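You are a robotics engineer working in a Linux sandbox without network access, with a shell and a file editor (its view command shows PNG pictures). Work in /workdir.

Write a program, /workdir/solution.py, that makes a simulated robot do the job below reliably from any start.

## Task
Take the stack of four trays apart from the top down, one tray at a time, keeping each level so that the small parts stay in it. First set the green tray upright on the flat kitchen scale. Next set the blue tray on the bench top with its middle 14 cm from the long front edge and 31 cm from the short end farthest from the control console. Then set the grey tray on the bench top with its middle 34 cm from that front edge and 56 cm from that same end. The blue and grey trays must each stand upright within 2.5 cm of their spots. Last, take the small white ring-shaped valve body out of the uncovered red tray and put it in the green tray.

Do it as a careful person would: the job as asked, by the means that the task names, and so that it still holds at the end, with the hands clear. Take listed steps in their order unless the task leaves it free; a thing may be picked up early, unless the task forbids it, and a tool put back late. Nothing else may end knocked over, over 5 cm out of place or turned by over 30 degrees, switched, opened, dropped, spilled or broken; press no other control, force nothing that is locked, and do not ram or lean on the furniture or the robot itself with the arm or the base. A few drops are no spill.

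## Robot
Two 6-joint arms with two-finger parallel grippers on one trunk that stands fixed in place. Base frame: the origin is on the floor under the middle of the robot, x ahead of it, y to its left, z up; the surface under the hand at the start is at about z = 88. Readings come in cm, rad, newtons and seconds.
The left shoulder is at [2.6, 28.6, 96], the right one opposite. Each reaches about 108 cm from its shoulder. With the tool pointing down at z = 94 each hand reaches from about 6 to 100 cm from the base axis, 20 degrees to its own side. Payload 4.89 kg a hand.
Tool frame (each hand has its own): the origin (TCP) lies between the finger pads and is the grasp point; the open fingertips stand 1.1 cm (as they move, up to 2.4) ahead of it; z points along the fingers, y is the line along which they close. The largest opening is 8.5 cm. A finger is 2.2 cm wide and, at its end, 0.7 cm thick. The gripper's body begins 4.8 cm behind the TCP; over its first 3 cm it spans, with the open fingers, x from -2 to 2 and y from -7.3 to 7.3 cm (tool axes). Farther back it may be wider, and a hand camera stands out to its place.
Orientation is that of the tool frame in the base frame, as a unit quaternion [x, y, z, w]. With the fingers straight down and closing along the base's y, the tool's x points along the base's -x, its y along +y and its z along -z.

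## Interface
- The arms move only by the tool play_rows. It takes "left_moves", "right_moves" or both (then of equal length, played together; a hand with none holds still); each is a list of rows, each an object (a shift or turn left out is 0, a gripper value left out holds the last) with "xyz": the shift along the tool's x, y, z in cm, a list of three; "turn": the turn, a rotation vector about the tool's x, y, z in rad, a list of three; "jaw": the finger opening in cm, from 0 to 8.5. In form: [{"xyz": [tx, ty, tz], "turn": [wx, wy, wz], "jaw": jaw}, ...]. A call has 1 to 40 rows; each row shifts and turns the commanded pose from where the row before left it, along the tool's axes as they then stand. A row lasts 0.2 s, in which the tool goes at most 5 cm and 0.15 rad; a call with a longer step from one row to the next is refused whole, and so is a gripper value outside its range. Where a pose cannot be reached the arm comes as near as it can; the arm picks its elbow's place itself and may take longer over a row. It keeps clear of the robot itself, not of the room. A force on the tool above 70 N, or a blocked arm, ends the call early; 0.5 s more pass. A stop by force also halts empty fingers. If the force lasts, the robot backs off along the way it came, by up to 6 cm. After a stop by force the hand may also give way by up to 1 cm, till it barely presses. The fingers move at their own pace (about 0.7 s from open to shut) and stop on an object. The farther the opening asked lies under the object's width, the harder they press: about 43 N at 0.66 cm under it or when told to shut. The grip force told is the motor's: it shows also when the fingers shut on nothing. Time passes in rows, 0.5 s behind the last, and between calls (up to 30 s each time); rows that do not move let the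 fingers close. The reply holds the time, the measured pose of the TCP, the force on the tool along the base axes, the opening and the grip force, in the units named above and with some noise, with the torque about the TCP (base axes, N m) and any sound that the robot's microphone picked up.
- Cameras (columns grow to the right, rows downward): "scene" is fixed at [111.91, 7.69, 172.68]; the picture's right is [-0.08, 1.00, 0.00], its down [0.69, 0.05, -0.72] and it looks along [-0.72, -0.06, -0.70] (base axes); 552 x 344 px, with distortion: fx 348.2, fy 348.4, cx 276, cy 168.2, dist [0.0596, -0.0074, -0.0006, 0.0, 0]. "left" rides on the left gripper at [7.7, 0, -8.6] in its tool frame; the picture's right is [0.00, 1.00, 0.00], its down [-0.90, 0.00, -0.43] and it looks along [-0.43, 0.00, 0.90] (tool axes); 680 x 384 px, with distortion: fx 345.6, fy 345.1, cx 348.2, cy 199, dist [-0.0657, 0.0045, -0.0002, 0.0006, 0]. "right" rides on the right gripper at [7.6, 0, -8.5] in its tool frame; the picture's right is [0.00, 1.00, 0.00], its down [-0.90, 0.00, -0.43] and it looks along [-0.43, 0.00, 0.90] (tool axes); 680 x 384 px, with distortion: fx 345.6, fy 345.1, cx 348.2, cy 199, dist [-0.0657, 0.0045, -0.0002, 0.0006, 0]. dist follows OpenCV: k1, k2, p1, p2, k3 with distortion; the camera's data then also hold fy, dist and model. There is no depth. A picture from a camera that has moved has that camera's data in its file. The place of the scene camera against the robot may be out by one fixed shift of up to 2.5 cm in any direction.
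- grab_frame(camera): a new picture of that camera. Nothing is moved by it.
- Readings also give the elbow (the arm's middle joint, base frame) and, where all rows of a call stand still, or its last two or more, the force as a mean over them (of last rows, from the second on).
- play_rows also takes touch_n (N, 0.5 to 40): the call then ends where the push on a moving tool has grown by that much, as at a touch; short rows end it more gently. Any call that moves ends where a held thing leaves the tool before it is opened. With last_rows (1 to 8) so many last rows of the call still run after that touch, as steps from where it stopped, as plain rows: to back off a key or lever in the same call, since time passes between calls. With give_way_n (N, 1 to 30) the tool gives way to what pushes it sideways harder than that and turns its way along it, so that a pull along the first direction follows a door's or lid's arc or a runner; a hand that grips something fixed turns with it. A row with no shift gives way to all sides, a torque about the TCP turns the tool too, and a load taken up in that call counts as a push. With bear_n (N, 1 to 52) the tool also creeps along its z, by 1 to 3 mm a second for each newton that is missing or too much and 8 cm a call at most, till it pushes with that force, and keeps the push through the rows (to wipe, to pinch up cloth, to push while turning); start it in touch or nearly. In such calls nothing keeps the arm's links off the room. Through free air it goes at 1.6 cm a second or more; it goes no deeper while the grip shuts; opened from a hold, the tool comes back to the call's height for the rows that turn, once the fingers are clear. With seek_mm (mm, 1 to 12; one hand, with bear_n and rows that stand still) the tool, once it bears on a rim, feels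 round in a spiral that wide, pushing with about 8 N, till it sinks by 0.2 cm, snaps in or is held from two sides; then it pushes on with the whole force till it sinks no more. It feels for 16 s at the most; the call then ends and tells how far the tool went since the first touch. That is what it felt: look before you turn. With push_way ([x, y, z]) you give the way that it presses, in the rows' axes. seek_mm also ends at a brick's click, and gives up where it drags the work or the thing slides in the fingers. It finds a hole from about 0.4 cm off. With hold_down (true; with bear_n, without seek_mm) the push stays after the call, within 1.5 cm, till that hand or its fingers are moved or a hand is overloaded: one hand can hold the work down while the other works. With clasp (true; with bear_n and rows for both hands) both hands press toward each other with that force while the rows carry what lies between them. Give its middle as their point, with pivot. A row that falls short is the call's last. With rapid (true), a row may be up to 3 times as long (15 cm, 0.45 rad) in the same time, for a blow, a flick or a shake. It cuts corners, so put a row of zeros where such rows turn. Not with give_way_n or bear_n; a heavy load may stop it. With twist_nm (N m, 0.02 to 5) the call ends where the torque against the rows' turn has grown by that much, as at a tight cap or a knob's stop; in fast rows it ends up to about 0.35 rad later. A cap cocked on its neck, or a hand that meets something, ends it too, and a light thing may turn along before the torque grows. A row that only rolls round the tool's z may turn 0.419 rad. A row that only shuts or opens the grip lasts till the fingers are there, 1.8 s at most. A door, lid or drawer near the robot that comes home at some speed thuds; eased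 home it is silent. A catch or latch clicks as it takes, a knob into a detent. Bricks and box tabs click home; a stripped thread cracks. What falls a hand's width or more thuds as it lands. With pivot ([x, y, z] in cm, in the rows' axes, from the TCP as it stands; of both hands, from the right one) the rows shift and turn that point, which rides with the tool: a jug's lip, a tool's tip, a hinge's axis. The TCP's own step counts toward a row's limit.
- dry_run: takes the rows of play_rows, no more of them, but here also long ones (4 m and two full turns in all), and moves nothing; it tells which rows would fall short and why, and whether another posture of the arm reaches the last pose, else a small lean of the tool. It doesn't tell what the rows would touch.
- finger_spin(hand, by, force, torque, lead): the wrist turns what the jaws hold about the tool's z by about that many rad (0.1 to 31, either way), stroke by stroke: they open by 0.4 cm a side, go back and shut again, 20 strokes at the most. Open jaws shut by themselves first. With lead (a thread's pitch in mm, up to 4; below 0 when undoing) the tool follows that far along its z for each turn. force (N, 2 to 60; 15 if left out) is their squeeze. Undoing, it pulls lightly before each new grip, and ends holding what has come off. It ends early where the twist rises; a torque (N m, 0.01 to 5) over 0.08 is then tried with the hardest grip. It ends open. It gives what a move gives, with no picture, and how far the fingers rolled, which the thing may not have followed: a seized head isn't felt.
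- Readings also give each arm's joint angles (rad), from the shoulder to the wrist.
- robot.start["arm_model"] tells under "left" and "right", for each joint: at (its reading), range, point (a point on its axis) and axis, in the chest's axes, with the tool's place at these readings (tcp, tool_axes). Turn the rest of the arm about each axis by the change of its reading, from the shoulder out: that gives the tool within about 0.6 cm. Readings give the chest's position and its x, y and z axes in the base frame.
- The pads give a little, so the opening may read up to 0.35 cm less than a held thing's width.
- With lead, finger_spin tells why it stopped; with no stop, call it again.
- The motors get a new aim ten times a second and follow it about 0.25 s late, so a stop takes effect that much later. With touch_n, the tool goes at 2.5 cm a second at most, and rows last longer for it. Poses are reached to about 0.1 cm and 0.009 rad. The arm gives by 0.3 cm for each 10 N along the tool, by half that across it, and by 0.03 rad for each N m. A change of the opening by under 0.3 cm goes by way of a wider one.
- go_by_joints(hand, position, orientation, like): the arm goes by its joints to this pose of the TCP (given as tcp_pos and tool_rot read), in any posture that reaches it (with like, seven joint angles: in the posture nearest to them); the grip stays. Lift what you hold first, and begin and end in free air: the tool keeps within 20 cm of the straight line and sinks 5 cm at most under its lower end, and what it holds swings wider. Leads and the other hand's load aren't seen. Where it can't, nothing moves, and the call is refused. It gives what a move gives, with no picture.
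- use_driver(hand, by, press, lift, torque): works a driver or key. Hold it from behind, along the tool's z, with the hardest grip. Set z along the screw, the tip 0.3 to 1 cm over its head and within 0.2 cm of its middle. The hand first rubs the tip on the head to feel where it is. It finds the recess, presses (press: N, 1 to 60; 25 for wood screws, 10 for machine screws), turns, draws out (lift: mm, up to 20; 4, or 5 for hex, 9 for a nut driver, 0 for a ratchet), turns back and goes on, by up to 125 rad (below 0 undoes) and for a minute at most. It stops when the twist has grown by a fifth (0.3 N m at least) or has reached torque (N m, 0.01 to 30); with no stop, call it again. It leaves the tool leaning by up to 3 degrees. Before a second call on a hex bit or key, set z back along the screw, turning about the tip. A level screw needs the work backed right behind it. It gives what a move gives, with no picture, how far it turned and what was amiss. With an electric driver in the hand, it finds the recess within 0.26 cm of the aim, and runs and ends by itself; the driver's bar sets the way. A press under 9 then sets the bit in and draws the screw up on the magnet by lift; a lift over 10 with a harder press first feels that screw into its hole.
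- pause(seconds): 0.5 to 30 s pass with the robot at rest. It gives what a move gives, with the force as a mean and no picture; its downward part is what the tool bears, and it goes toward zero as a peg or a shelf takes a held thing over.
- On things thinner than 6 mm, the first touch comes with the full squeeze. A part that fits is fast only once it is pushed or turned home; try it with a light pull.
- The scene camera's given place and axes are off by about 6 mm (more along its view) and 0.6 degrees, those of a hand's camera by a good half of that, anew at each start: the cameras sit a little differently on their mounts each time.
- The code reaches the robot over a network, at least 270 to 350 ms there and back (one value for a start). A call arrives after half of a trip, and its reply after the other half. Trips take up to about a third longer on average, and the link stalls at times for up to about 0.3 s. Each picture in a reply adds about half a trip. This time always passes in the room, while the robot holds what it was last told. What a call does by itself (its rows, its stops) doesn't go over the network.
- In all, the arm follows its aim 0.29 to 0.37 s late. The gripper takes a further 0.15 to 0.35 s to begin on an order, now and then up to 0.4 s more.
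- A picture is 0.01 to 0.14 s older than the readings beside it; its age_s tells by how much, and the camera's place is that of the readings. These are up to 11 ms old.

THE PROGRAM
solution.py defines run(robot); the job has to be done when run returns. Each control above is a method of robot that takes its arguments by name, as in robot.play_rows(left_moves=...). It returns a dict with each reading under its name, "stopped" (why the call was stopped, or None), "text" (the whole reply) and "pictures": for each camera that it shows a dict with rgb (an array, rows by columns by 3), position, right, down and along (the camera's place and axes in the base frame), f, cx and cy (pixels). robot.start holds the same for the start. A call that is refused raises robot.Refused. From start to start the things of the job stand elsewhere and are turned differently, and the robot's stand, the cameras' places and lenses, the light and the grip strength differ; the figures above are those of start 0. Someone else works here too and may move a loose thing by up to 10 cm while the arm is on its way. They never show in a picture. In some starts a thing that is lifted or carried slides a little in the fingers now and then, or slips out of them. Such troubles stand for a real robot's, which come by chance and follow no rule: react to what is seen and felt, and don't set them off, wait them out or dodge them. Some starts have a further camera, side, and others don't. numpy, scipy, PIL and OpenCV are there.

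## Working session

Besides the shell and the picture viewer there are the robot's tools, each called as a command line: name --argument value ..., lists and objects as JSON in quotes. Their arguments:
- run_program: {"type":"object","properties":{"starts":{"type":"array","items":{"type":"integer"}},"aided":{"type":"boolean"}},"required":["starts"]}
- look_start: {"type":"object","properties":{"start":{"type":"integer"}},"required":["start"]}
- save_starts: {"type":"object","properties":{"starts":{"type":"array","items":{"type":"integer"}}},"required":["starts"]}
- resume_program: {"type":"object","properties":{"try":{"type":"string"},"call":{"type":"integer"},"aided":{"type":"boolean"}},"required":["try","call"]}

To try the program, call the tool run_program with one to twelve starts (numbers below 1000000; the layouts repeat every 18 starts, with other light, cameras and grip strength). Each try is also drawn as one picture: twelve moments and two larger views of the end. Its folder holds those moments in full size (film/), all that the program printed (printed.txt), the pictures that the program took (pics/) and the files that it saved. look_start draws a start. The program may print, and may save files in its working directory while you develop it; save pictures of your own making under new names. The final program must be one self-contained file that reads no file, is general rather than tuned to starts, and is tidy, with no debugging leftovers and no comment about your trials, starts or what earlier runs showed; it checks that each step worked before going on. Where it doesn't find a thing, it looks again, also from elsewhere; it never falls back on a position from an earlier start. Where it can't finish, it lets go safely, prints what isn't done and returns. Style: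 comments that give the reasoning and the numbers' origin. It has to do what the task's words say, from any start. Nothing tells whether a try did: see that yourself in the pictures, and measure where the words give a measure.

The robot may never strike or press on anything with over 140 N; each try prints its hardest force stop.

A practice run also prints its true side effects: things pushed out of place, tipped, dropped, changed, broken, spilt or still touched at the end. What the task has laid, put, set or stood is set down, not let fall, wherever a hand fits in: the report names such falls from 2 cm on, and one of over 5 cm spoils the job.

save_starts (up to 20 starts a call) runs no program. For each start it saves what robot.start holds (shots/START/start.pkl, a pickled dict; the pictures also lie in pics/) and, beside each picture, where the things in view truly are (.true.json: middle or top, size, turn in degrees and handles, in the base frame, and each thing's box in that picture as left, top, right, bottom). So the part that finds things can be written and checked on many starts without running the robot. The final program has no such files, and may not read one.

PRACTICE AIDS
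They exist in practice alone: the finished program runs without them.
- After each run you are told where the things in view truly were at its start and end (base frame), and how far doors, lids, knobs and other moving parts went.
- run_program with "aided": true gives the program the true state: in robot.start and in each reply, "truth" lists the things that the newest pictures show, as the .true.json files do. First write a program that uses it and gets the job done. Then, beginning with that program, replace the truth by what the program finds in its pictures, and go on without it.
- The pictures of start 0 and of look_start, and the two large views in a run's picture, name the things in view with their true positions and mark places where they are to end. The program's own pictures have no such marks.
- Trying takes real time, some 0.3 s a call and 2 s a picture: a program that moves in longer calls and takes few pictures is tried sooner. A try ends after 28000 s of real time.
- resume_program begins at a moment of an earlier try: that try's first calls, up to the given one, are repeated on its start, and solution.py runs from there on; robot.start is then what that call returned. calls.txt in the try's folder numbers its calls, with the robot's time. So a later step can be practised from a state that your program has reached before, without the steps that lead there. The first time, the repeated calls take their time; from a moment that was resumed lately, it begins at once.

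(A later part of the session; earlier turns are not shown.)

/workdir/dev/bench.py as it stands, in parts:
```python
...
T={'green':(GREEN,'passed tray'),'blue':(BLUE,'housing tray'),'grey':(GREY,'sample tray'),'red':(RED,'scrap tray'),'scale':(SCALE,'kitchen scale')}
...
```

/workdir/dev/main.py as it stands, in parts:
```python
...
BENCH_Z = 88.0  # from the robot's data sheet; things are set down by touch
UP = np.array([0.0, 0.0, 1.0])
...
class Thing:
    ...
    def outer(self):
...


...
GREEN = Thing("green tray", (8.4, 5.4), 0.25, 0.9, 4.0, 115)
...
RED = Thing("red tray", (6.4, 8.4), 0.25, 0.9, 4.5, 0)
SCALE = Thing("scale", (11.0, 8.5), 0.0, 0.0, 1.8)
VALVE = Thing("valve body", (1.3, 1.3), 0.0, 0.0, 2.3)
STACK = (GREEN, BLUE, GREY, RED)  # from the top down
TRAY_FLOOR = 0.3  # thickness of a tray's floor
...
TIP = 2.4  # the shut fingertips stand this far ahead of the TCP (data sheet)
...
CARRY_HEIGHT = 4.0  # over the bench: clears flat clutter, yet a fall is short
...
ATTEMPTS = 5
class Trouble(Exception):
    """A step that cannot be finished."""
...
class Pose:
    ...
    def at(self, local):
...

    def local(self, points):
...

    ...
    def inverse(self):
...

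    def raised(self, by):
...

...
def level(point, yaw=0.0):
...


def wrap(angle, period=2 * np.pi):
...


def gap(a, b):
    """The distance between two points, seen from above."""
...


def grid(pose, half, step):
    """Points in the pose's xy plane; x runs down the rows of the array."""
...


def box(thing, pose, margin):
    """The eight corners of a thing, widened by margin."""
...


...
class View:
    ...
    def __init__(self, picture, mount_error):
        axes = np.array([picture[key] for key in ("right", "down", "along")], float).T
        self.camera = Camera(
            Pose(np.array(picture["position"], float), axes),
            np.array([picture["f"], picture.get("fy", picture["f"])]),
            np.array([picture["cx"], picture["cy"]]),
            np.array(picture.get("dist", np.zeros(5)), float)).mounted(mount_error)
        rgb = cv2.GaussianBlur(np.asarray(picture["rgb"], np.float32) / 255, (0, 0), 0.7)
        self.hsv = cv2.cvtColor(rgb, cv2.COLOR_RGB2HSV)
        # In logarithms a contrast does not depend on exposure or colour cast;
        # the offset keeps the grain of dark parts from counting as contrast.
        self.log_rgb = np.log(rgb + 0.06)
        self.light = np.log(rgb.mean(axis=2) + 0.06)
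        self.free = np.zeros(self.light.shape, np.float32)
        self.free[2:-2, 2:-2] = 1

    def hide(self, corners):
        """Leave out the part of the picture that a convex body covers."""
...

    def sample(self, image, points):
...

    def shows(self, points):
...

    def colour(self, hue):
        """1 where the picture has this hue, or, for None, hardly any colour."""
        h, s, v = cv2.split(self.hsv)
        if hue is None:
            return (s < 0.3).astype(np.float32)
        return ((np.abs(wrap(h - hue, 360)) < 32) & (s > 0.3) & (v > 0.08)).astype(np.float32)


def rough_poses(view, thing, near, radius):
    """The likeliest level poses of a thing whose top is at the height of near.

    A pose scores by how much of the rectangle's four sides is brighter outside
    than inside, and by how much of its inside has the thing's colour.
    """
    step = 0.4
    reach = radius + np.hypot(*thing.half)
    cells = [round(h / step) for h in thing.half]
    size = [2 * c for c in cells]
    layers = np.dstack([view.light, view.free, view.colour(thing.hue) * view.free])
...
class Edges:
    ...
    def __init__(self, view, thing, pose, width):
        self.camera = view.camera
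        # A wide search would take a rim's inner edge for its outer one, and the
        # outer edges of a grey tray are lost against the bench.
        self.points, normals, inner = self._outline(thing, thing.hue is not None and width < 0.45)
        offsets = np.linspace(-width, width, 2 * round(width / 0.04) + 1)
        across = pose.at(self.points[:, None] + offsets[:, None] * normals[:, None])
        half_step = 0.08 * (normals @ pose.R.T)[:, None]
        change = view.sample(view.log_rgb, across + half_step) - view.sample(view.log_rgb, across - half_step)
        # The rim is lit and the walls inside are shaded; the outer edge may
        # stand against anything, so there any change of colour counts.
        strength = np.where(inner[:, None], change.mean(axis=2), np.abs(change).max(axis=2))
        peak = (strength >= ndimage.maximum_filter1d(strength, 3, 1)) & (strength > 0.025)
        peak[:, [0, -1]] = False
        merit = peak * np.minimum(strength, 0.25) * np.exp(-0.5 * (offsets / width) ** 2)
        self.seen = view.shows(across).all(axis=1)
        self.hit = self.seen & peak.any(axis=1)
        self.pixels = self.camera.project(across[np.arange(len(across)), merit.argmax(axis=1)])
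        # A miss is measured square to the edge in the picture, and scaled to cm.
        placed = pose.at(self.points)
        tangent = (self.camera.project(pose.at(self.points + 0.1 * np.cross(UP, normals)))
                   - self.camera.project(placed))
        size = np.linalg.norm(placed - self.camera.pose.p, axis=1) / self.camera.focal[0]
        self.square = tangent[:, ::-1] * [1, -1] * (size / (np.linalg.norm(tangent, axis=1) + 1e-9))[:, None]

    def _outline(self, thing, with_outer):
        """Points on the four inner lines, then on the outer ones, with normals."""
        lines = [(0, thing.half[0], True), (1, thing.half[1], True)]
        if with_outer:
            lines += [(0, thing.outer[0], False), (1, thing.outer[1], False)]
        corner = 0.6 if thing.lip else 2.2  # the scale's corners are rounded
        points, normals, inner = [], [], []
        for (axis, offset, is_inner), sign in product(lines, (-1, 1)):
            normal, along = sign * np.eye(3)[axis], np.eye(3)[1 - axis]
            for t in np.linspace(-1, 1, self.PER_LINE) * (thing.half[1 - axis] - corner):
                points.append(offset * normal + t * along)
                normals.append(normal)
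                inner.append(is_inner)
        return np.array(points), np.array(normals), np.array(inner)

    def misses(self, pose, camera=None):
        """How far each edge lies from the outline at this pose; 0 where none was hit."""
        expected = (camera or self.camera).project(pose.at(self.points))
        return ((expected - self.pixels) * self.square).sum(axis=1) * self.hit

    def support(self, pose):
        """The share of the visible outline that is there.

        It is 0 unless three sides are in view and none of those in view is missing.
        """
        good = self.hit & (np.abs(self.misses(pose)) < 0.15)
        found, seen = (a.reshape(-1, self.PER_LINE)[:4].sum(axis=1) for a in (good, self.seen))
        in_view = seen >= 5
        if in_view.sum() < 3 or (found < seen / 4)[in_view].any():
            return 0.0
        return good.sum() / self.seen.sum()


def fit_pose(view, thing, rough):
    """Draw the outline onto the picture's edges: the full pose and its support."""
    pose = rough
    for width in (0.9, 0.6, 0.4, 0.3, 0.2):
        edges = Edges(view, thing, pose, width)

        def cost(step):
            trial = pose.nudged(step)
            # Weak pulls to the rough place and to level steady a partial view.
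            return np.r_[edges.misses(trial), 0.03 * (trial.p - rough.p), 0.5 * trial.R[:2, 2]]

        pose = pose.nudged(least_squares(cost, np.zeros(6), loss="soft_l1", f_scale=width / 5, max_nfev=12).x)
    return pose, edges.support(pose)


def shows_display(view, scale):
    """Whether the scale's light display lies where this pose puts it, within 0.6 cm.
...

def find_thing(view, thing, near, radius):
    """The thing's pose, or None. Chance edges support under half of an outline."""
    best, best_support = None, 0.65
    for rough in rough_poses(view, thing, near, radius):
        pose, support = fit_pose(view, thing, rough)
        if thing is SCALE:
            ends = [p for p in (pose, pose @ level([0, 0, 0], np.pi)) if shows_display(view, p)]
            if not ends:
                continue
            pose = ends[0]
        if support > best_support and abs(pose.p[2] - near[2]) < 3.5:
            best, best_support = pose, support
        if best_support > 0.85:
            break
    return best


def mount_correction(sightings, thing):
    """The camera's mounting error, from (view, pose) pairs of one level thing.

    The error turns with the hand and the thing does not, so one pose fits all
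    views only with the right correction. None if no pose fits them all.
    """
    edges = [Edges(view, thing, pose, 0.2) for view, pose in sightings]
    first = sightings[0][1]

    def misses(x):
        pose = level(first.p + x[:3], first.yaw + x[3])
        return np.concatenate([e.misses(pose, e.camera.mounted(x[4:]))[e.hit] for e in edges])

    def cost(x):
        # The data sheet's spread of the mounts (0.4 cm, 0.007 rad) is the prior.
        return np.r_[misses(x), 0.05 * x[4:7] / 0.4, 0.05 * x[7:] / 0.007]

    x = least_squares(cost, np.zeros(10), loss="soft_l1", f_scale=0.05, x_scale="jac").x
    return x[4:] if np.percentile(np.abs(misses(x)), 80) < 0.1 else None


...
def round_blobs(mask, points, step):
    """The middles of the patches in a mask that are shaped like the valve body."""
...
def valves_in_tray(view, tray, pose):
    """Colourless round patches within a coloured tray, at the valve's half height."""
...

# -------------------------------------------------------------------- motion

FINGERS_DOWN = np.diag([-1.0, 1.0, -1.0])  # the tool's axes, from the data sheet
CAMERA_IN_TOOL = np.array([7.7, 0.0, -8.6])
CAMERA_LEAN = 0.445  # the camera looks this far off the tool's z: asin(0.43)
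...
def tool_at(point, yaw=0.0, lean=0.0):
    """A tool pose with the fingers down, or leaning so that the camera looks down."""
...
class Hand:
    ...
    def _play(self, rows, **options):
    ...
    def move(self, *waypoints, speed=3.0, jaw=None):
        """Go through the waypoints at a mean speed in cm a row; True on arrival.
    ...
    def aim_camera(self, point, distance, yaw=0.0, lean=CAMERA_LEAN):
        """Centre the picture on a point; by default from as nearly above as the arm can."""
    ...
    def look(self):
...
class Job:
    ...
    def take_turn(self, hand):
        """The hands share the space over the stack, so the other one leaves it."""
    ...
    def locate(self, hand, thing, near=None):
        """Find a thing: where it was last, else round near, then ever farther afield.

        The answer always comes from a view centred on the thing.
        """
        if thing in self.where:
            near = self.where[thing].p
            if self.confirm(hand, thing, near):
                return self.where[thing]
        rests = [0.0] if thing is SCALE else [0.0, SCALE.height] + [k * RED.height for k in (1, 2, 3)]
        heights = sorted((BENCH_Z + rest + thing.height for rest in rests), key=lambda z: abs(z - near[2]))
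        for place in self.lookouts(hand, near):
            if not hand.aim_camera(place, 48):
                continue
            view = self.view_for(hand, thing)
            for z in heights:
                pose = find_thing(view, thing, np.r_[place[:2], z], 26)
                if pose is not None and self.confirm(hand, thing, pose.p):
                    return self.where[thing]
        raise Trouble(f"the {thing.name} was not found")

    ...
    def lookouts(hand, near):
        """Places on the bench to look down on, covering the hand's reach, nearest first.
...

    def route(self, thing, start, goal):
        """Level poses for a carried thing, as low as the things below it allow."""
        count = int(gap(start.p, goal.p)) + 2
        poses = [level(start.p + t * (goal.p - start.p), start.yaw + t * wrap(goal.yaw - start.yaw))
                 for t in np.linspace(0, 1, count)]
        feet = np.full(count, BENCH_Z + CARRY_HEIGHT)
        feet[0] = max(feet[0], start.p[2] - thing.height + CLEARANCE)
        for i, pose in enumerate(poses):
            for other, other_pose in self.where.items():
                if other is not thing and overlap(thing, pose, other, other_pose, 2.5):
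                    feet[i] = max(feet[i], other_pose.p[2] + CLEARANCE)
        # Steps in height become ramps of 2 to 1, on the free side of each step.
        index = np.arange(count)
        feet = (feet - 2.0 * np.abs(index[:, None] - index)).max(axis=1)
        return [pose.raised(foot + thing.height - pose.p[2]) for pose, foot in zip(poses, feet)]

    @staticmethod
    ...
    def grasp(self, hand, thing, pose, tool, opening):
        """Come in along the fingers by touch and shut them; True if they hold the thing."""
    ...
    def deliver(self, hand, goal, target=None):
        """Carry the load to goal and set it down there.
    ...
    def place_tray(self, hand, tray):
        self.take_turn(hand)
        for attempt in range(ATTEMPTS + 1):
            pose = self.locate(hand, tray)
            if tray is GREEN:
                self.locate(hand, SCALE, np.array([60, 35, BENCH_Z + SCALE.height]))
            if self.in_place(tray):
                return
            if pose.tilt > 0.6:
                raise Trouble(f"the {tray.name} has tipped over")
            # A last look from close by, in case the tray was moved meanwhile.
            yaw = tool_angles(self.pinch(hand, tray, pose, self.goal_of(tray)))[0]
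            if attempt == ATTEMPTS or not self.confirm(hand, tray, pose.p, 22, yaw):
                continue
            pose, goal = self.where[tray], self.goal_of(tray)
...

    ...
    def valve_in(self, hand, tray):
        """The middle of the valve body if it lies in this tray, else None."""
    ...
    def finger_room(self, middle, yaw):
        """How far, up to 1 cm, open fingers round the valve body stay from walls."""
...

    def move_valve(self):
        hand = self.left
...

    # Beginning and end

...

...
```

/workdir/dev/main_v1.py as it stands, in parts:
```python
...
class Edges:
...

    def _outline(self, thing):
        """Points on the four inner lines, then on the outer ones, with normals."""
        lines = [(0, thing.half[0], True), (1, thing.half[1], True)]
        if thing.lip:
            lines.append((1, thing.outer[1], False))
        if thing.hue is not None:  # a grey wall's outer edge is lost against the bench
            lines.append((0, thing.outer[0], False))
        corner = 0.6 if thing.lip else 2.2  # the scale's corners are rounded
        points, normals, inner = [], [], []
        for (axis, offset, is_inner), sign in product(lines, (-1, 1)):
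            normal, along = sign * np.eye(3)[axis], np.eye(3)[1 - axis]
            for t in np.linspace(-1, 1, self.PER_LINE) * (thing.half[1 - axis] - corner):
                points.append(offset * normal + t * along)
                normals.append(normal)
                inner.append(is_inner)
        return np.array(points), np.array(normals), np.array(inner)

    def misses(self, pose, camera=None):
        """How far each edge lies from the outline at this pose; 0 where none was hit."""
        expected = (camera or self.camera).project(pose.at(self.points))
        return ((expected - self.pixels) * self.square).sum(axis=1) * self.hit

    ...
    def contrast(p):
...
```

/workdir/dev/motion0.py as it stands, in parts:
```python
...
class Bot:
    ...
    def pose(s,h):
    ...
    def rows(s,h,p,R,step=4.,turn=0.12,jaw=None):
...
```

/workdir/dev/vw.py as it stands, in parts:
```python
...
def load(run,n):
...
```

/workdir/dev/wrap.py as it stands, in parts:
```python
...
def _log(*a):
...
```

```bash
cd /workdir; cp dev/main.py dev/main_v2.py; python3 - <<'EOF'
s=open('dev/main.py').read()
def rep(a,b,n=1):
    global s
    assert s.count(a)==n,(s.count(a),a)
    s=s.replace(a,b)
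rep('''        rgb = cv2.GaussianBlur(np.asarray(picture["rgb"], np.float32) / 255, (0, 0), 0.7)
        self.hsv = cv2.cvtColor(rgb, cv2.COLOR_RGB2HSV)
        # In logarithms a contrast does not depend on exposure or colour cast;
        # the offset keeps the grain of dark parts from counting as contrast.
        self.log_rgb = np.log(rgb + 0.06)
        self.light = np.log(rgb.mean(axis=2) + 0.06)
''','''        self.rgb = cv2.GaussianBlur(np.asarray(picture["rgb"], np.float32) / 255, (0, 0), 0.7)
        self.hsv = cv2.cvtColor(self.rgb, cv2.COLOR_RGB2HSV)
        # In logarithms a contrast does not depend on the exposure; the offset
        # keeps the grain of dark parts from counting as contrast.
        self.light = np.log(self.rgb.mean(axis=2) + 0.06)
''')
rep('''

def rough_poses(''','''
    def paint(self, hue):
        """How much lit paint of this hue, or of none, each pixel shows, from 0 to 1."""
        if hue is None:
            return self.rgb.min(axis=2)
        own = round(hue / 120) % 3  # the trays' colours are close to the primaries
        return np.maximum(self.rgb[..., own] - np.delete(self.rgb, own, axis=2).max(axis=2), 0)


def rough_poses(''')
a=s.index("        # A wide search would take"); b=s.index("        self.seen = view.shows(across)")
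s=s[:a]+'''        self.points, normals, rises = self._outline(thing)
        offsets = np.linspace(-width, width, 2 * round(width / 0.04) + 1)
        across = pose.at(self.points[:, None] + offsets[:, None] * normals[:, None])
        half_step, paint = 0.08 * (normals @ pose.R.T)[:, None], view.paint(thing.hue)
        strength = rises[:, None] * (view.sample(paint, across + half_step) - view.sample(paint, across - half_step))
        peak = (strength >= ndimage.maximum_filter1d(strength, 3, 1)) & (strength > 0.008)
        peak[:, [0, -1]] = False
        merit = peak * strength * np.exp(-0.5 * (offsets / width) ** 2)
'''+s[b:]
a=s.index("    def _outline(self"); b=s.index("    def misses(self")
s=s[:a]+'''    def _outline(self, thing):
        """Points on the outline, their outward normals, and which way the paint changes.

        The rim is lit and the walls inside are shaded, so going outward it rises
        at the inner edge. It falls at the outer one, but a grey tray's is lost
        against the bench.
        """
        lines = [(0, thing.half[0], 1), (1, thing.half[1], 1)]
        if thing.hue is not None:
            lines += [(0, thing.outer[0], -1), (1, thing.outer[1], -1)]
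        corner = 0.6 if thing.lip else 2.2  # the scale's corners are rounded
        points, normals, rises = [], [], []
        for (axis, offset, rise), sign in product(lines, (-1, 1)):
            normal, along = sign * np.eye(3)[axis], np.eye(3)[1 - axis]
            for t in np.linspace(-1, 1, self.PER_LINE) * (thing.half[1 - axis] - corner):
                points.append(offset * normal + t * along)
                normals.append(normal)
                rises.append(rise)
        return np.array(points), np.array(normals), np.array(rises)

'''+s[b:]
open('dev/main.py','w').write(s)
EOF
sed -i 's/Pool(4)/Pool(2)/' dev/bench.py
export OMP_NUM_THREADS=1 OPENBLAS_NUM_THREADS=1; time python3 dev/bench.py '011_*' '010_*'
```

```text
green 185 miss [('010_start0', 4), ('010_start0', 10), ('010_start0', 12), ('010_start0', 14), ('010_start0', 19), ('010_start11', 1), ('010_start11', 2), ('010_start11', 10), ('010_start11', 14), ('010_start11', 19), ('011_start19', 1), ('011_start19', 2), ('011_start19', 4), ('011_start19', 5), ('011_start19', 10), ('011_start19', 14), ('011_start19', 19), ('011_start19', 37), ('011_start19', 39), ('011_start20', 1), ('011_start20', 2), ('011_start20', 10), ('011_start20', 14), ('011_start21', 2), ('011_start21', 10), ('011_start22', 1), ('011_start22', 2), ('011_start22', 19), ('011_start22', 27), ('011_start22', 33), ('011_start22', 37), ('011_start23', 33), ('011_start23', 37), ('011_start23', 39), ('011_start24', 1), ('011_start24', 2), ('011_start24', 33), ('011_start25', 1), ('011_start25', 2), ('011_start25', 10), ('011_start25', 14), ('011_start25', 19), ('011_start25', 27), ('011_start25', 33), ('011_start25', 37), ('011_start25', 39), ('011_start26', 1), ('011_start26', 2), ('011_start26', 10), ('011_start26', 14), ('011_start26',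 18), ('011_start26', 19), ('011_start26', 31), ('011_start26', 37), ('011_start26', 41), ('011_start26', 43), ('011_start27', 2), ('011_start27', 14), ('011_start27', 19), ('011_start27', 27), ('011_start27', 33), ('011_start27', 37), ('011_start27', 39)] mean [ 0.   -0.02 -0.22] max [0.86 0.32 0.41] tilt [ 0.47  1.18 16.47] sup [0.   0.75 0.93]
    worst [('start0', 1, 4.0, 0.75), ('start0', 2, 1.6, 0.0), ('start19', 27, 0.8, 0.0), ('start19', 33, 1.4, 0.79), ('start23', 19, 0.6, 0.0), ('start25', 17, 0.4, 0.0), ('start26', 23, 16.5, 0.66), ('start27', 10, 0.4, 0.0)]
blue 43 miss [('010_start0', 23), ('010_start0', 35), ('010_start11', 21), ('010_start11', 23), ('011_start19', 21), ('011_start19', 23), ('011_start19', 35), ('011_start20', 23), ('011_start20', 35), ('011_start21', 21), ('011_start22', 21), ('011_start22', 23), ('011_start22', 35), ('011_start24', 21), ('011_start24', 23), ('011_start24', 35), ('011_start25', 21), ('011_start25', 23), ('011_start25', 35), ('011_start26', 25), ('011_start26', 27), ('011_start26', 39), ('011_start27', 21), ('011_start27', 23)] mean [-0.05 -0.04 -0.12] max [0.22 0.29 0.78] tilt [ 0.45  2.12 10.85] sup [0.   0.61 0.92]
    worst [('start20', 21, 10.8, 0.68), ('start27', 35, 1.2, 0.0)]
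grey 51 miss [] mean [ 0.04 -0.02 -0.19] max [0.23 0.2  0.3 ] tilt [0.47 0.92 1.15] sup [1. 1. 1.]
    worst []/workdir/dev/bench.py:31: RuntimeWarning: Mean of empty slice.
  print(k,len(rs),'miss',[r[0][:2] for r in rs if r[1] is None],'mean',e.mean(0),'max',abs(e).max(0),'tilt',np.percentile(t,[50,95,100]),'sup',np.percentile(s,[0,5,50]))
numpy/_core/_methods.py:144: RuntimeWarning: invalid value encountered in scalar divide
  ret = ret.dtype.type(ret / rcount)
Traceback (most recent call last):
  File "/workdir/dev/bench.py", line 31, in <module>
    print(k,len(rs),'miss',[r[0][:2] for r in rs if r[1] is None],'mean',e.mean(0),'max',abs(e).max(0),'tilt',np.percentile(t,[50,95,100]),'sup',np.percentile(s,[0,5,50]))
                                                                                         ~~~~~~~~~~^^^
ValueError: zero-size array to reduction operation maximum which has no identity

real	3m36.727s
user	5m4.283s
sys	0m1.650s
```

```bash
cd /workdir; python3 - <<'EOF'
s=open('dev/main.py').read()
def rep(a,b,n=1):
    global s
    assert s.count(a)==n,(s.count(a),a)
    s=s.replace(a,b)
a=s.index('        """The share of the visible outline that is there.'); b=s.index("def fit_pose(")
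s=s[:a]+'''        """The share of the visible outline that is there, as an inner or an outer edge.

        It is 0 unless three sides are in view and none of those in view is missing.
        """
        good = self.hit & (np.abs(self.misses(pose)) < 0.15)
        found, seen = (a.reshape(-1, 4, self.PER_LINE).any(axis=0).sum(axis=1) for a in (good, self.seen))
        in_view = seen >= 5
        if in_view.sum() < 3 or (found < seen / 4)[in_view].any():
            return 0.0
        return found.sum() / seen.sum()


'''+s[b:]
rep('''        self.hit = self.seen & peak.any(axis=1)
''','''        # Faint edges, as a thin wall's inner one in a blurred picture, only mislead.
        best = merit.max(axis=1) * self.seen
        self.hit = best > 0.15 * np.percentile(best, 80)
''')
rep('''        half_step, paint = 0.08 * (normals @ pose.R.T)[:, None], view.paint(thing.hue)
''','''        half_step, paint = 0.08 * (normals @ pose.R.T)[:, None], view.paint(thing.hue)
''')
rep('''    def paint(self, hue):
        """How much lit paint of this hue, or of none, each pixel shows, from 0 to 1."""
        if hue is None:
            return self.rgb.min(axis=2)
        own = round(hue / 120) % 3  # the trays' colours are close to the primaries
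        return np.maximum(self.rgb[..., own] - np.delete(self.rgb, own, axis=2).max(axis=2), 0)
''','''    def paint(self, hue):
        """How much lit paint of this hue, or of none, each pixel shows, from 0 to 1."""
        channels = list(cv2.split(self.rgb))
        if hue is None:
            return np.minimum.reduce(channels)
        own = channels.pop(round(hue / 120) % 3)  # the trays' colours are close to the primaries
        return np.maximum(own - np.maximum(*channels), 0)
''')
open('dev/main.py','w').write(s)
EOF
sed -i "s/if r\[1\] is None\],'mean'/if r[1] is None][:8],'mean'/" dev/bench.py
export OMP_NUM_THREADS=1 OPENBLAS_NUM_THREADS=1; time python3 dev/bench.py '011_*' '010_*'
```

```text
green 185 miss [] mean [ 0.02 -0.02 -0.19] max [0.19 0.15 0.29] tilt [0.53 1.34 2.3 ] sup [0.95 1.   1.  ]
    worst [('start21', 14, 2.3, 1.0)]
blue 43 miss [] mean [-0.01 -0.04 -0.15] max [0.23 0.26 0.27] tilt [0.54 1.31 1.57] sup [0.96 0.97 1.  ]
    worst []
grey 51 miss [] mean [ 0.04 -0.02 -0.19] max [0.23 0.2  0.3 ] tilt [0.47 0.92 1.15] sup [1. 1. 1.]
    worst []
red 10 miss [] mean [-0.01 -0.02 -0.19] max [0.11 0.06 0.25] tilt [0.54 0.91 1.  ] sup [1. 1. 1.]
    worst []
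scale 44 miss [('011_start21', 15)] mean [-0.01 -0.01 -0.27] max [0.12 0.14 0.47] tilt [0.74 1.2  1.43] sup [0.95 0.99 1.  ]
    worst []
real	2m12.672s
user	3m20.450s
sys	0m6.238s
```

```bash
cd /workdir; cat > /tmp/fp.py <<'EOF'
import sys; sys.path.insert(0,'/workdir/dev')
from bench import *
def fp(a):
    r,n=a; v=load(r,n); out=[]
    c=v.camera.pose; rs=np.random.RandomState(n)
    for k in ('grey',('green','blue','red')[n%3],'scale')[:2+(n%2)]:
        th,name=T[k]; z=88+th.height+(rs.choice([0,1.8,4.5,9,13.5]) if k!='scale' else 0)
        mid=c.p+c.R[:,2]*(z-c.p[2])/c.R[2,2]
        ts=[np.r_[x['centre'][:2],x['foot_top_z'][1]] for x in v.truth if x['name']==name]
        for ro in rough_poses(v,th,mid,26):
            p,s=fit_pose(v,th,ro)
            d=min([np.linalg.norm(p.p-t) for t in ts]+[99])
            if d>1.5 and s>0.5 and abs(p.p[2]-z)<3.5 and (k!='scale' or any(shows_display(v,q) for q in (p,p@level([0,0,0],np.pi)))): out.append((round(float(s),2),r,n,k,round(float(d),1),p.p,np.degrees([p.yaw,p.tilt])))
    return out
cv2.setNumThreads(1)
A=[(r,n) for r in ('011_start19','011_start23','011_start25','011_start26') for n in (1,4,6,7,8,9,13,15,16,19,20,21,23,24,26,27,29,35,36)]
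R=sorted(sum(Pool(2).map(fp,A),[]),key=lambda x:-x[0])
for r in R[:25]: print(r)
v=load('011_start21',15)
for ro in rough_poses(v,SCALE,np.array([75,40.3,89.8]),12):
    p,s=fit_pose(v,SCALE,ro); print(p.p,s,shows_display(v,p))
EOF
export OMP_NUM_THREADS=1 OPENBLAS_NUM_THREADS=1; time python3 /tmp/fp.py
```

```text
(0.91, '011_start26', 23, 'grey', 62.7, array([ 76.6 ,  58.5 , 101.55]), array([0.5 , 3.23]))
(0.78, '011_start19', 23, 'grey', 41.8, array([ 49.62, -46.11, 101.95]), array([-1.33,  3.81]))
(0.76, '011_start23', 27, 'grey', 65.7, array([ 73.53,  63.99, 100.93]), array([ 3.68, 10.87]))
(0.76, '011_start23', 27, 'grey', 63.8, array([ 75.73,  61.67, 100.22]), array([-90.82,   8.18]))
(0.76, '011_start26', 19, 'grey', 38.3, array([ 66.79,  36.05, 100.29]), array([84.39,  8.49]))
(0.74, '011_start26', 23, 'grey', 61.4, array([ 78.57,  55.77, 101.97]), array([-91.49,   6.32]))
(0.73, '011_start23', 21, 'grey', 20.9, array([21.88,  5.27, 96.34]), array([-89.04,   2.8 ]))
(0.71, '011_start25', 23, 'grey', 36.1, array([ 40.06, -36.12, 102.09]), array([-1.63,  4.9 ]))
(0.7, '011_start26', 27, 'grey', 45.0, array([ 45.12, -41.24, 102.44]), array([-1.39,  6.09]))
(0.68, '011_start23', 23, 'grey', 47.4, array([ 39.89, -36.41, 102.11]), array([-0.97,  4.49]))
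(0.64, '011_start26', 1, 'grey', 20.4, array([27.13, -1.16, 98.39]), array([-89.99,   0.91]))
(0.63, '011_start26', 15, 'grey', 42.9, array([64.74, 42.39, 95.11]), array([-6.82, 12.67]))
(0.63, '011_start26', 23, 'grey', 61.6, array([ 76.56,  57.31, 101.3 ]), array([-12.39,   5.2 ]))
(0.62, '011_start19', 21, 'scale', 99.0, array([22.98, -3.29, 86.67]), array([0.37, 4.6 ]))
(0.62, '011_start23', 29, 'grey', 26.0, array([ 37.49,  -1.08, 101.71]), array([-91.97,   5.01]))
(0.6, '011_start19', 4, 'grey', 19.6, array([29.32,  8.2 , 97.21]), array([17.6 , 27.96]))
(0.6, '011_start25', 23, 'grey', 9.0, array([ 37.71,  -7.1 , 101.25]), array([-87.1 ,   6.98]))
(0.59, '011_start25', 21, 'grey', 15.7, array([26.32, -0.32, 95.66]), array([-89.6 ,  12.49]))
(0.56, '011_start19', 21, 'grey', 16.2, array([27.7 , -3.34, 96.43]), array([-89.91,   2.17]))
(0.55, '011_start26', 21, 'grey', 19.4, array([45.97, 22.58, 94.4 ]), array([-0.3 ,  0.18]))
(0.54, '011_start19', 13, 'grey', 18.7, array([ 27.42, -13.95,  96.51]), array([-45.2 ,  31.64]))
(0.54, '011_start23', 23, 'grey', 25.8, array([ 37.62, -14.13, 102.25]), array([-86.73,   5.7 ]))
(0.53, '011_start19', 4, 'grey', 15.1, array([29.15, -8.26, 95.73]), array([17.46, 27.03]))
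[74.12 40.2  94.97] 0.9310344827586207 True
[76.11 37.7  89.76] 0.0 False
[72.48 37.67 89.83] 0.0 False
real	2m45.798s
user	3m55.124s
sys	0m7.109s
```

```bash
cd /workdir; python3 - <<'EOF'
s=open('dev/main.py').read()
def rep(a,b,n=1):
    global s
    assert s.count(a)==n,(s.count(a),a)
    s=s.replace(a,b)
rep("            return (s < 0.3).astype(np.float32)\n","            return (s * v < 0.3 * v + 0.02).astype(np.float32)  # grain tints dark parts\n")
a=s.index("def find_thing("); b=s.index("def mount_correction(")
s=s[:a]+'''def find_thing(view, thing, near, radius):
    """The thing's pose, or None.

    A true outline is supported almost wholly, chance edges seldom to over 0.8.
    """
    for rough in rough_poses(view, thing, near, radius):
        pose, support = fit_pose(view, thing, rough)
        if support < 0.82 or abs(pose.p[2] - near[2]) > 3.5:
            continue
        if thing is SCALE:
            for turned in (pose, pose @ level([0, 0, 0], np.pi)):
                if shows_display(view, turned):
                    return turned
        else:
            inside = grid(pose, thing.half, 0.5)
            if view.sample(view.colour(thing.hue), inside)[view.shows(inside)].mean() > 0.6:
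                return pose
    return None


'''+s[b:]
rep('''        rests = [0.0] if thing is SCALE else [0.0, SCALE.height] + [k * RED.height for k in (1, 2, 3)]
''','''        rests = [0.0]
        if thing in STACK:  # it may stand on the scale, or on any tray that was under it
            rests += [SCALE.height, *np.cumsum([tray.height for tray in STACK[:STACK.index(thing):-1]])]
''')
rep("np.array([60, 35, BENCH_Z + SCALE.height])","np.array([65, 38, BENCH_Z + SCALE.height])")

# route with waypoints
a=s.index("    def route(self"); b=s.index("        feet[0] = max(")
s=s[:a]+'''    def route(self, thing, start, goal):
        """Level poses for a carried thing, 1 cm apart and as low as the things below allow."""
        corners = [start.p, goal.p]
        if thing is GREEN:
            # It passes the scale's side, not its front, so it cannot fall on the tare key.
            scale = self.where[SCALE]
            beside = SCALE.half[1] + GREEN.outer[1] + 1
            near, far = sorted((scale.local(p) for p in corners), key=np.linalg.norm)
            if abs(near[1]) < beside < abs(far[1]):
                corners.insert(1, scale.at([near[0], np.sign(far[1]) * beside, 0]))
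        marks = np.r_[0, np.cumsum([gap(a, b) + 1e-6 for a, b in zip(corners, corners[1:])])]
        count = int(marks[-1]) + 2
        poses = [level([np.interp(t * marks[-1], marks, column) for column in np.transpose(corners)],
                       start.yaw + t * wrap(goal.yaw - start.yaw)) for t in np.linspace(0, 1, count)]
        feet = np.full(count, BENCH_Z + CARRY_HEIGHT)
'''+s[b:]

rep('''

# -------------------------------------------------------------------- motion''','''

def loose_valves(view, near, radius):
    """Round patches that stand out from their ground, at the height of near."""
    step = 0.08
    points = grid(level(near), (radius, radius), step)
    light, shown = view.sample(view.light, points), view.shows(points)
    if not shown.any():
        return []
    # The median over 7 cm is the ground as it would look without the valve body.
    coded = np.uint8(np.clip(85 * (np.where(shown, light, np.median(light[shown])) + 2.9), 0, 255))
    stands_out = cv2.absdiff(coded, cv2.medianBlur(coded, 87)) > 85 * 0.1
    return round_blobs(stands_out & shown, points, step)


# -------------------------------------------------------------------- motion''')

a=s.index("    def move_valve(self"); b=s.index("    # Beginning and end")
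s=s[:a]+'''    def valves_near(self, hand, near, radius):
        view = hand.look()
        for tray in STACK:
            view.hide(box(tray, self.where[tray], 0.1))
        return sorted(loose_valves(view, near, radius), key=lambda middle: gap(middle, near))

    def find_valve(self, hand):
        """The middle of the valve body, from close by: in the red tray, or where it fell."""
        middle = self.valve_in(hand, RED)
        if middle is not None and hand.aim_camera(middle, 22):
            return next(iter(valves_in_tray(hand.look(), RED, self.where[RED])), None)
        lost_at = self.where.get(VALVE, self.where[RED]).p
        for place in self.lookouts(hand, lost_at):
            if not hand.aim_camera(place, 42):
                continue
            for spot in self.valves_near(hand, place + VALVE.height / 2 * UP, 18)[:3]:
                # Only what lies at the assumed height keeps its place between two views.
                seen = [self.valves_near(hand, spot, 6) if hand.aim_camera(spot, 28, 0.0, lean) else []
                        for lean in (0.0, CAMERA_LEAN)]
                if all(seen) and gap(seen[0][0], seen[1][0]) < 1.0:
                    return seen[1][0]
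        raise Trouble("the valve body was not found")

    def move_valve(self):
        hand = self.left
        self.take_turn(hand)
        for attempt in range(ATTEMPTS + 1):
            if self.valve_in(hand, GREEN) is not None:
                return
            middle = self.find_valve(hand) if attempt < ATTEMPTS else None
            if middle is None:
                continue
            yaw = max((0, -np.pi / 4, np.pi / 4, np.pi / 2), key=lambda yaw: self.finger_room(middle, yaw))
            start = level(middle + VALVE.height / 2 * UP, yaw)
            goal = level(self.where[GREEN].p + (TRAY_FLOOR + VALVE.height - GREEN.height) * UP, yaw)
            # The fingertips stay 0.3 cm above what the valve body stands on.
            if self.grasp(hand, VALVE, start, tool_at(start.p + (TIP + 0.3 - VALVE.height) * UP, yaw), 4.4):
                self.deliver(hand, goal, GREEN)
        raise Trouble("the valve body did not get into the green tray")

'''+s[b:]
open('dev/main.py','w').write(s)
EOF
cat > dev/fault.py <<'EOF'

# ===== fault injection (dev only) =====
_rs = np.random.RandomState(0)
_todo = {}
_carry0 = Job.carry
def _carry(self, hand, goal):
    name = hand.load.name
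    if _todo.get(name):
        frac = _todo[name].pop(0); follow = hand._follow; state = {'n': 0}
        def f(poses, jaw=None, **o):
            if len(poses) < 12: return follow(poses, jaw, **o)
            k = max(1, int(len(poses) * frac)); rows = []
            for pose in poses[:k + 3]:
                step = hand.aim.inverse() @ pose; hand.aim = pose
                rows.append({"xyz": step.p.tolist(), "turn": Rotation.from_matrix(step.R).as_rotvec().tolist()})
            rows[max(k - 1, 0)]['jaw'] = hand.opening + 1.2
            hand._play(rows[:40]); _log('  FAULT drop', name, round(frac, 2)); print('fault', name, round(frac, 2))
            hand.move(hand.aim.raised(5)) if False else None
            hand.aim = hand.tool; del hand._follow
            follow([hand.aim.raised(2.5), hand.aim.raised(4.5), hand.aim.raised(4.5)])
            return True
        hand._follow = f
    return _carry0(self, hand, goal)
Job.carry = _carry
_run1 = run
def run(robot):
    _rs.seed(int(np.asarray(robot.start['pictures']['scene']['rgb'], np.int64).sum()) % 2**31)
    for name, spans in FAULTS.items(): _todo[name] = [_rs.uniform(*s) for s in spans]
    _run1(robot)
EOF
(cat dev/main.py dev/wrap.py dev/fault.py; echo "FAULTS={'green tray':[(0.62,0.8)],'blue tray':[(0.55,0.7)],'grey tray':[(0.5,0.7)],'valve body':[(0.35,0.65)]}") > solution.py; python3 -c "import solution"
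```

```text
(no output)
```

run_program --starts '[28,29,30]' --aided true

```text
start 28: the program ran to its end; ended at 486 s after 191 calls; force stops 0; side effects: spare housing was pushed out of place; spare housing was pushed out of place; picture: runs/012_start28/film.png
truly, at the start (base frame, cm): passed tray middle [43.8, 0.0, 103.5], turned 0.0 degrees; kitchen scale pan top [68.6, 39.0, 89.8], turned -90.0 degrees; housing tray middle [43.8, 0.0, 99.2], turned 0.0 degrees; bench top top [55.0, 35.0, 88.0], turned -90.0 degrees; sample tray middle [43.8, 0.0, 94.7], turned -90.0 degrees; connector housing middle [46.6, -5.2, 98.1], turned 3.0 degrees; connector housing middle [40.8, -5.2, 98.1], turned -9.0 degrees; connector housing middle [40.8, 4.8, 98.1], turned -2.0 degrees; connector housing middle [46.6, 4.8, 98.1], turned -27.0 degrees; valve body middle [47.8, -3.0, 94.0], turned -39.0 degrees; valve body middle [47.8, 3.0, 94.0], turned -56.0 degrees; scrap tray middle [43.8, 0.0, 90.2], turned 0.0 degrees; kitchen scale tare button middle [58.2, 33.5, 89.9], slid to -0.0 (shut 0.0, open 0.2); sponge middle [67.0, -28.0, 89.6]
truly, at the end (base frame, cm): passed tray middle [69.1, 39.0, 91.8], turned 0.0 degrees; kitchen scale pan top [68.6, 39.0, 89.8], turned -90.0 degrees; housing tray middle [47.1, -30.1, 90.2], turned 0.0 degrees; bench top top [55.0, 35.0, 88.0], turned -90.0 degrees; sample tray middle [67.3, -5.3, 90.2], turned -90.0 degrees; valve body middle [69.0, 39.0, 91.2], turned -90.0 degrees; connector housing middle [44.0, -35.6, 88.9], turned 103.0 degrees; connector housing middle [50.2, -35.9, 89.1], turned 49.0 degrees; connector housing middle [49.1, -31.2, 89.1], turned -10.0 degrees; connector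 housing middle [46.7, -27.6, 88.9], turned -93.0 degrees; connector housing middle [50.1, -26.2, 89.1], turned 125.0 degrees; kitchen scale tare button middle [58.2, 33.5, 89.9], slid to -0.0 (shut 0.0, open 0.2); connector housing middle [52.1, -25.8, 89.1], turned -64.0 degrees
truly, parts that move: kitchen scale tare button slides from 0 (shut) to 2 (open) mm: -0 at the start, -0 to -0 on the way, -0 at the end; seal test button slides from 0 (shut) to 4 (open) mm: -0 at the start, -0 to -0 on the way, -0 at the end; pressure plate slides from 0 (shut) to 52 (open) mm: 0 at the start, 0 to 0 on the way, 0 at the end; right press button slides from 0 (shut) to 4 (open) mm: -0 at the start, -0 to -0 on the way, -0 at the end; sealing pad slides from 0 (shut) to 4 (open) mm: -0 at the start, -0 to -0 on the way, -0 at the end
fault green tray 0.7
fault blue tray 0.6
fault grey tray 0.69
fault valve body 0.37
Done: the three trays stand in their places and the valve body is in the green tray.

start 29: the program ran to its end; ended at 455 s after 178 calls; force stops 0; side effects: spare housing was pushed out of place; spare housing was pushed out of place; spare housing was pushed out of place; spare housing was pushed out of place; spare housing was pushed out of place; picture: runs/012_start29/film.png
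truly, at the start (base frame, cm): passed tray middle [47.0, 6.8, 103.5], turned 0.0 degrees; kitchen scale pan top [71.8, 45.8, 89.8], turned -90.0 degrees; housing tray middle [47.0, 6.8, 99.2], turned 0.0 degrees; bench top top [55.0, 35.0, 88.0], turned -90.0 degrees; sample tray middle [47.0, 6.8, 94.7], turned -90.0 degrees; valve body middle [47.0, 6.8, 89.4], turned -90.0 degrees; connector housing middle [44.0, 1.6, 98.1], turned -9.0 degrees; connector housing middle [49.8, 1.6, 98.1], turned 3.0 degrees; connector housing middle [44.0, 6.6, 98.1], turned 8.0 degrees; connector housing middle [49.8, 6.6, 98.1], turned -15.0 degrees; connector housing middle [44.0, 11.6, 98.1], turned -2.0 degrees; connector housing middle [49.8, 11.6, 98.1], turned -27.0 degrees; valve body middle [51.0, 3.8, 94.0], turned -39.0 degrees; valve body middle [51.0, 9.8, 94.0], turned -56.0 degrees; scrap tray middle [47.0, 6.8, 90.2], turned 0.0 degrees
truly, at the end (base frame, cm): passed tray middle [72.5, 45.7, 91.8], turned 0.0 degrees; kitchen scale pan top [71.8, 45.8, 89.8], turned -90.0 degrees; housing tray middle [47.1, -30.0, 90.2], turned 0.0 degrees; bench top top [55.0, 35.0, 88.0], turned -90.0 degrees; sample tray middle [67.5, -5.1, 90.2], turned -91.0 degrees; valve body middle [72.6, 45.6, 91.2], turned -89.0 degrees; connector housing middle [44.4, -36.6, 89.1], turned -63.0 degrees; connector housing middle [44.0, -32.1, 89.0], turned -38.0 degrees; connector housing middle [45.5, -28.7, 89.0], turned 103.0 degrees; connector housing middle [51.2, -34.7, 88.9], turned -5.0 degrees; connector housing middle [49.7, -32.1, 88.9], turned -10.0 degrees; connector housing middle [44.1, -26.6, 89.0], turned 23.0 degrees; kitchen scale tare button middle [61.4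, 40.3, 89.9], slid to -0.0 (shut 0.0, open 0.2)
truly, parts that move: kitchen scale tare button slides from 0 (shut) to 2 (open) mm: -0 at the start, -0 to -0 on the way, -0 at the end; sealing screw turns from 0 (shut) to 1980 (open) degrees: 0 at the start, 0 to 0 on the way, 0 at the end; pressure plate slides from 0 (shut) to 52 (open) mm: 0 at the start, 0 to 0 on the way, 0 at the end; seal test button slides from 0 (shut) to 4 (open) mm: -0 at the start, -0 to -0 on the way, -0 at the end; sealing pad slides from 0 (shut) to 4 (open) mm: -0 at the start, -0 to -0 on the way, -0 at the end; right press button slides from 0 (shut) to 4 (open) mm: -0 at the start, -0 to -0 on the way, -0 at the end; press ram slides from 0 (shut) to 60 (open) mm: -0 at the start, -0 to -0 on the way, -0 at the end
fault green tray 0.79
fault blue tray 0.68
fault grey tray 0.51
fault valve body 0.63
Done: the three trays stand in their places and the valve body is in the green tray.

start 30: the program ran to its end; ended at 485 s after 199 calls; force stops 0; side effects: spare housing was pushed out of place; spare housing was pushed out of place; picture: runs/012_start30/film.png
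truly, at the start (base frame, cm): passed tray middle [48.2, 5.0, 103.5], turned 0.0 degrees; kitchen scale pan top [73.0, 44.0, 89.8], turned -90.0 degrees; housing tray middle [48.2, 5.0, 99.2], turned 0.0 degrees; bench top top [60.0, 40.0, 88.0], turned -90.0 degrees; sample tray middle [48.2, 5.0, 94.7], turned -90.0 degrees; connector housing middle [45.2, 9.8, 98.1], turned -2.0 degrees; connector housing middle [51.0, 9.8, 98.1], turned -27.0 degrees; connector housing middle [45.2, -0.2, 98.1], turned -9.0 degrees; valve body middle [52.2, 8.0, 94.0], turned -56.0 degrees; connector housing middle [51.0, -0.2, 98.1], turned 3.0 degrees; valve body middle [52.2, 2.0, 94.0], turned -39.0 degrees; scrap tray middle [48.2, 5.0, 90.2], turned 0.0 degrees; kitchen scale tare button middle [62.6, 38.5, 89.9], slid to -0.0 (shut 0.0, open 0.2)
truly, at the end (base frame, cm): passed tray middle [73.4, 44.0, 91.8], turned 0.0 degrees; kitchen scale pan top [73.0, 44.0, 89.8], turned -90.0 degrees; housing tray middle [52.3, -25.0, 90.2], turned 0.0 degrees; bench top top [60.0, 40.0, 88.0], turned -90.0 degrees; sample tray middle [72.2, -0.2, 90.2], turned -90.0 degrees; valve body middle [73.0, 44.3, 91.2], turned 0.0 degrees; connector housing middle [48.5, -27.8, 88.9], turned 98.0 degrees; connector housing middle [54.5, -30.3, 89.1], turned 3.0 degrees; connector housing middle [49.9, -23.7, 88.9], turned -46.0 degrees; kitchen scale tare button middle [62.6, 38.5, 89.9], slid to -0.0 (shut 0.0, open 0.2); connector housing middle [54.9, -25.3, 89.1], turned -14.0 degrees; connector housing middle [48.6, -19.3, 89.1], turned -85.0 degrees
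truly, parts that move: kitchen scale tare button slides from 0 (shut) to 2 (open) mm: -0 at the start, -0 to -0 on the way, -0 at the end; sealing screw turns from 0 (shut) to 1980 (open) degrees: 0 at the start, 0 to 0 on the way, 0 at the end; seal test button slides from 0 (shut) to 4 (open) mm: -0 at the start, -0 to -0 on the way, -0 at the end; pressure plate slides from 0 (shut) to 52 (open) mm: 0 at the start, 0 to 0 on the way, 0 at the end; sealing pad slides from 0 (shut) to 4 (open) mm: -0 at the start, -0 to -0 on the way, -0 at the end; right press button slides from 0 (shut) to 4 (open) mm: -0 at the start, -0 to -0 on the way, -0 at the end
fault green tray 0.69
fault blue tray 0.69
fault grey tray 0.64
fault valve body 0.38
Done: the three trays stand in their places and the valve body is in the green tray.
```

```bash
cd /workdir; python3 dev/sumlog.py runs/012_* | cut -c1-200; for s in 28 29 30; do echo == $s; sed -n '/FAULT drop valve/,/GRASP/p' runs/012_start$s/log.txt | grep -E "LOOSE|VALVES_IN" | cut -c1-220; done
```

```text
012_start28 looks 61 low [] maxerr [0.09 0.43 1.58] maxtilt 11.5 [ 33.18 -61.23  88.  ] -0.13 [([ 33., -61.])] grasps 9
       -> carry False
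       -> grasp False
        235.4 right 14 rows  at [40.05, -24.23, 95.89] w 1.44 F [0.5, 0.5, -0.2]  heard: thud
       -> carry False
       -> carry False
       -> carry False
012_start29 looks 57 low [] maxerr [0.74 0.17 2.96] maxtilt 17.9 [ 32.84 -60.71  88.  ] -0.5 [([ 33., -61.])] grasps 8
       -> carry False
       -> carry False
       -> carry False
       -> carry False
012_start30 looks 66 low [] maxerr [0.12 0.41 1.6 ] maxtilt 10.8 [ 38.15 -56.13  88.  ] -0.13 [([ 38., -56.])] grasps 8
       -> carry False
       -> carry False
       -> carry False
       -> carry False
== 28
  VALVES_IN_TRAY 47 []
  VALVES_IN_TRAY 49 []
  LOOSE_VALVES 50 [array([52.62, 13.51, 89.15])]
  LOOSE_VALVES 51 [array([47.99, 10.34, 89.15]), array([51.97, 13.31, 89.15])]
  LOOSE_VALVES 52 [array([52.51, 13.46, 89.15])]
== 29
  VALVES_IN_TRAY 43 []
  VALVES_IN_TRAY 45 []
  LOOSE_VALVES 46 [array([65.34, 34.37, 89.15])]
  LOOSE_VALVES 47 [array([64.97, 34.16, 89.15])]
  LOOSE_VALVES 48 [array([65.41, 34.17, 89.15])]
== 30
  VALVES_IN_TRAY 43 []
  VALVES_IN_TRAY 45 []
  LOOSE_VALVES 46 [array([60.1 , 14.75, 89.15])]
  LOOSE_VALVES 47 []
  LOOSE_VALVES 48 [array([60.32, 14.56, 89.15])]
  LOOSE_VALVES 49 [array([59.33, 14.9 , 89.15])]
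  LOOSE_VALVES 50 []
  LOOSE_VALVES 51 [array([60.31, 14.6 , 89.15])]
  LOOSE_VALVES 52 [array([60.18, 14.87, 89.15])]
  LOOSE_VALVES 53 []
  LOOSE_VALVES 54 [array([60.32, 14.59, 89.15])]
  LOOSE_VALVES 55 [array([59.84, 14.19, 89.15])]
  LOOSE_VALVES 56 [array([59.43, 14.39, 89.15])]
  LOOSE_VALVES 57 [array([60.29, 14.52, 89.15])]
```

```bash
cd /workdir; grep -E "tilt ([3-9]|[1-9][0-9])\.[0-9] sup (0\.[89]|1)" runs/012_*/log.txt | cut -c1-160; sed -n '/FAULT drop green/,/DELIVER/p' runs/012_start28/log.txt | grep -v SHOWS | cut -c1-170 | head -50;  python3 dev/vw.py 2 1 012_start30:47,48 012_start29:47,48 012_start28:51,21
```

```text
runs/012_start28/log.txt:  FIT 18 green tray [68.26 27.17 93.12] yaw -13.9 tilt 10.4 sup 0.99 ERR [ 0.06 -0.43 -1.58]
runs/012_start28/log.txt:  FIT 19 green tray [68.2  27.19 93.15] yaw -13.8 tilt 10.9 sup 1.00 ERR [-0.   -0.41 -1.55]
runs/012_start28/log.txt:  FIT 21 green tray [68.16 27.22 93.18] yaw -13.8 tilt 11.5 sup 1.00 ERR [-0.04 -0.38 -1.52]
runs/012_start29/log.txt:  FIT 33 grey tray [60.94 -0.56 94.86] yaw 88.7 tilt 17.9 sup 1.00 ERR [ 0.74  0.14 -2.94]
runs/012_start29/log.txt:  FIT 34 grey tray [60.92 -0.57 94.84] yaw 88.6 tilt 17.8 sup 1.00 ERR [ 0.72  0.13 -2.96]
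runs/012_start29/log.txt:  FIT 35 grey tray [60.91 -0.59 94.88] yaw -91.4 tilt 17.8 sup 1.00 ERR [ 0.71  0.11 -2.92]
runs/012_start30/log.txt:  FIT 18 green tray [72.02 31.99 93.14] yaw -15.8 tilt 10.3 sup 1.00 ERR [ 0.02 -0.41 -1.56]
runs/012_start30/log.txt:  FIT 19 green tray [72.03 31.99 93.1 ] yaw -15.7 tilt 10.6 sup 1.00 ERR [ 0.03 -0.41 -1.6 ]
runs/012_start30/log.txt:  FIT 21 green tray [72.01 32.03 93.17] yaw -15.8 tilt 10.8 sup 1.00 ERR [ 0.01 -0.37 -1.53]
  FAULT drop green tray 0.7
   117.0 left 3 rows  at [60.69, 33.05, 99.96] w 1.46 F [1.0, 1.2, -0.4] 
   118.6 left 1 rows  at [60.69, 33.06, 99.96] w 0.03 F [0.7, -0.7, 0.9] 
   120.6 left 5 rows  at [60.71, 32.97, 108.02] w 0.03 F [-0.3, -0.7, -0.2] 
  -> carry False
   126.7 left 25 rows  at [69.94, 33.43, 114.67] w 8.51 F [-0.3, 0.1, 0.0] 
  LOOK 18 left
  FIT 18 green tray [68.26 27.17 93.12] yaw -13.9 tilt 10.4 sup 0.99 ERR [ 0.06 -0.43 -1.58]
   129.9 left 5 rows  at [69.13, 27.81, 114.22] w 8.51 F [-0.3, -0.7, 0.0] 
  LOOK 19 left
  FIT 19 green tray [68.2  27.19 93.15] yaw -13.8 tilt 10.9 sup 1.00 ERR [-0.   -0.41 -1.55]
   133.4 left 7 rows  at [70.06, 38.95, 110.49] w 8.51 F [0.6, -0.6, 0.2] 
  LOOK 20 left
  FIT 20 scale [66.81 38.94 89.59] yaw 0.0 tilt 0.8 sup 1.00 ERR [ 0.01 -0.06 -0.21]
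IN_PLACE green tray
  -> in_place False
   139.4 left 19 rows  at [68.99, 30.29, 104.03] w 8.51 F [0.6, 0.8, 0.9] 
  LOOK 21 left
  FIT 21 green tray [68.16 27.22 93.18] yaw -13.8 tilt 11.5 sup 1.00 ERR [-0.04 -0.38 -1.52]
GRASP left green tray   
   143.6 left 10 rows  at [59.84, 28.35, 97.8] w 2.0 F [0.4, 0.4, 0.0] 
   146.5 left 10 rows T at [59.8, 29.3, 92.9] w 2.0 F [-0.9, -0.1, 0.2] 
   148.3 left 1 rows  at [59.81, 29.3, 92.9] w 0.0 F [0.2, 1.1, 0.3] 
   149.8 left 1 rows  at [59.81, 29.3, 92.9] w 2.01 F [0.4, -0.3, 0.1] 
   152.2 left 7 rows  at [59.79, 27.94, 99.81] w 2.01 F [0.3, 0.4, -0.2] 
  -> grasp False
   158.9 left 28 rows  at [68.95, 27.75, 114.36] w 8.52 F [0.5, -0.7, -0.4] 
  LOOK 22 left
  FIT 22 green tray [64.16 21.18 91.87] yaw 6.9 tilt 0.6 sup 1.00 ERR [ 0.06 -0.12 -0.13]
   162.0 left 5 rows  at [66.5, 21.43, 112.93] w 8.52 F [0.0, -0.1, -0.1] 
  LOOK 23 left
  FIT 23 green tray [64.16 21.21 91.84] yaw 7.0 tilt 0.5 sup 1.00 ERR [ 0.06 -0.09 -0.16]
   166.0 left 9 rows  at [70.04, 38.95, 110.56] w 8.52 F [-0.3, 1.4, 0.2] 
  LOOK 24 left
  FIT 24 scale [66.83 38.96 89.63] yaw 0.1 tilt 0.6 sup 1.00 ERR [ 0.03 -0.04 -0.17]
IN_PLACE green tray
  -> in_place False
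   172.9 left 23 rows  at [63.67, 24.4, 102.76] w 8.52 F [0.1, 0.3, -0.1] 
  LOOK 25 left
  FIT 25 green tray [64.12 21.27 91.86] yaw 7.0 tilt 0.7 sup 1.00 ERR [ 0.02 -0.03 -0.14]
GRASP left green tray   
   176.3 left 7 rows  at [55.62, 20.19, 96.35] w 2.03 F [0.4, 0.1, 0.4] 
   179.3 left 10 rows T at [55.6, 20.2, 91.25] w 2.03 F [0.7, -0.2, -0.7] 
   180.8 left 1 rows  at [55.59, 20.2, 91.26] w 0.28 F [1.0, 0.4, 0.8] 
  -> grasp True
DELIVER left  scale
```

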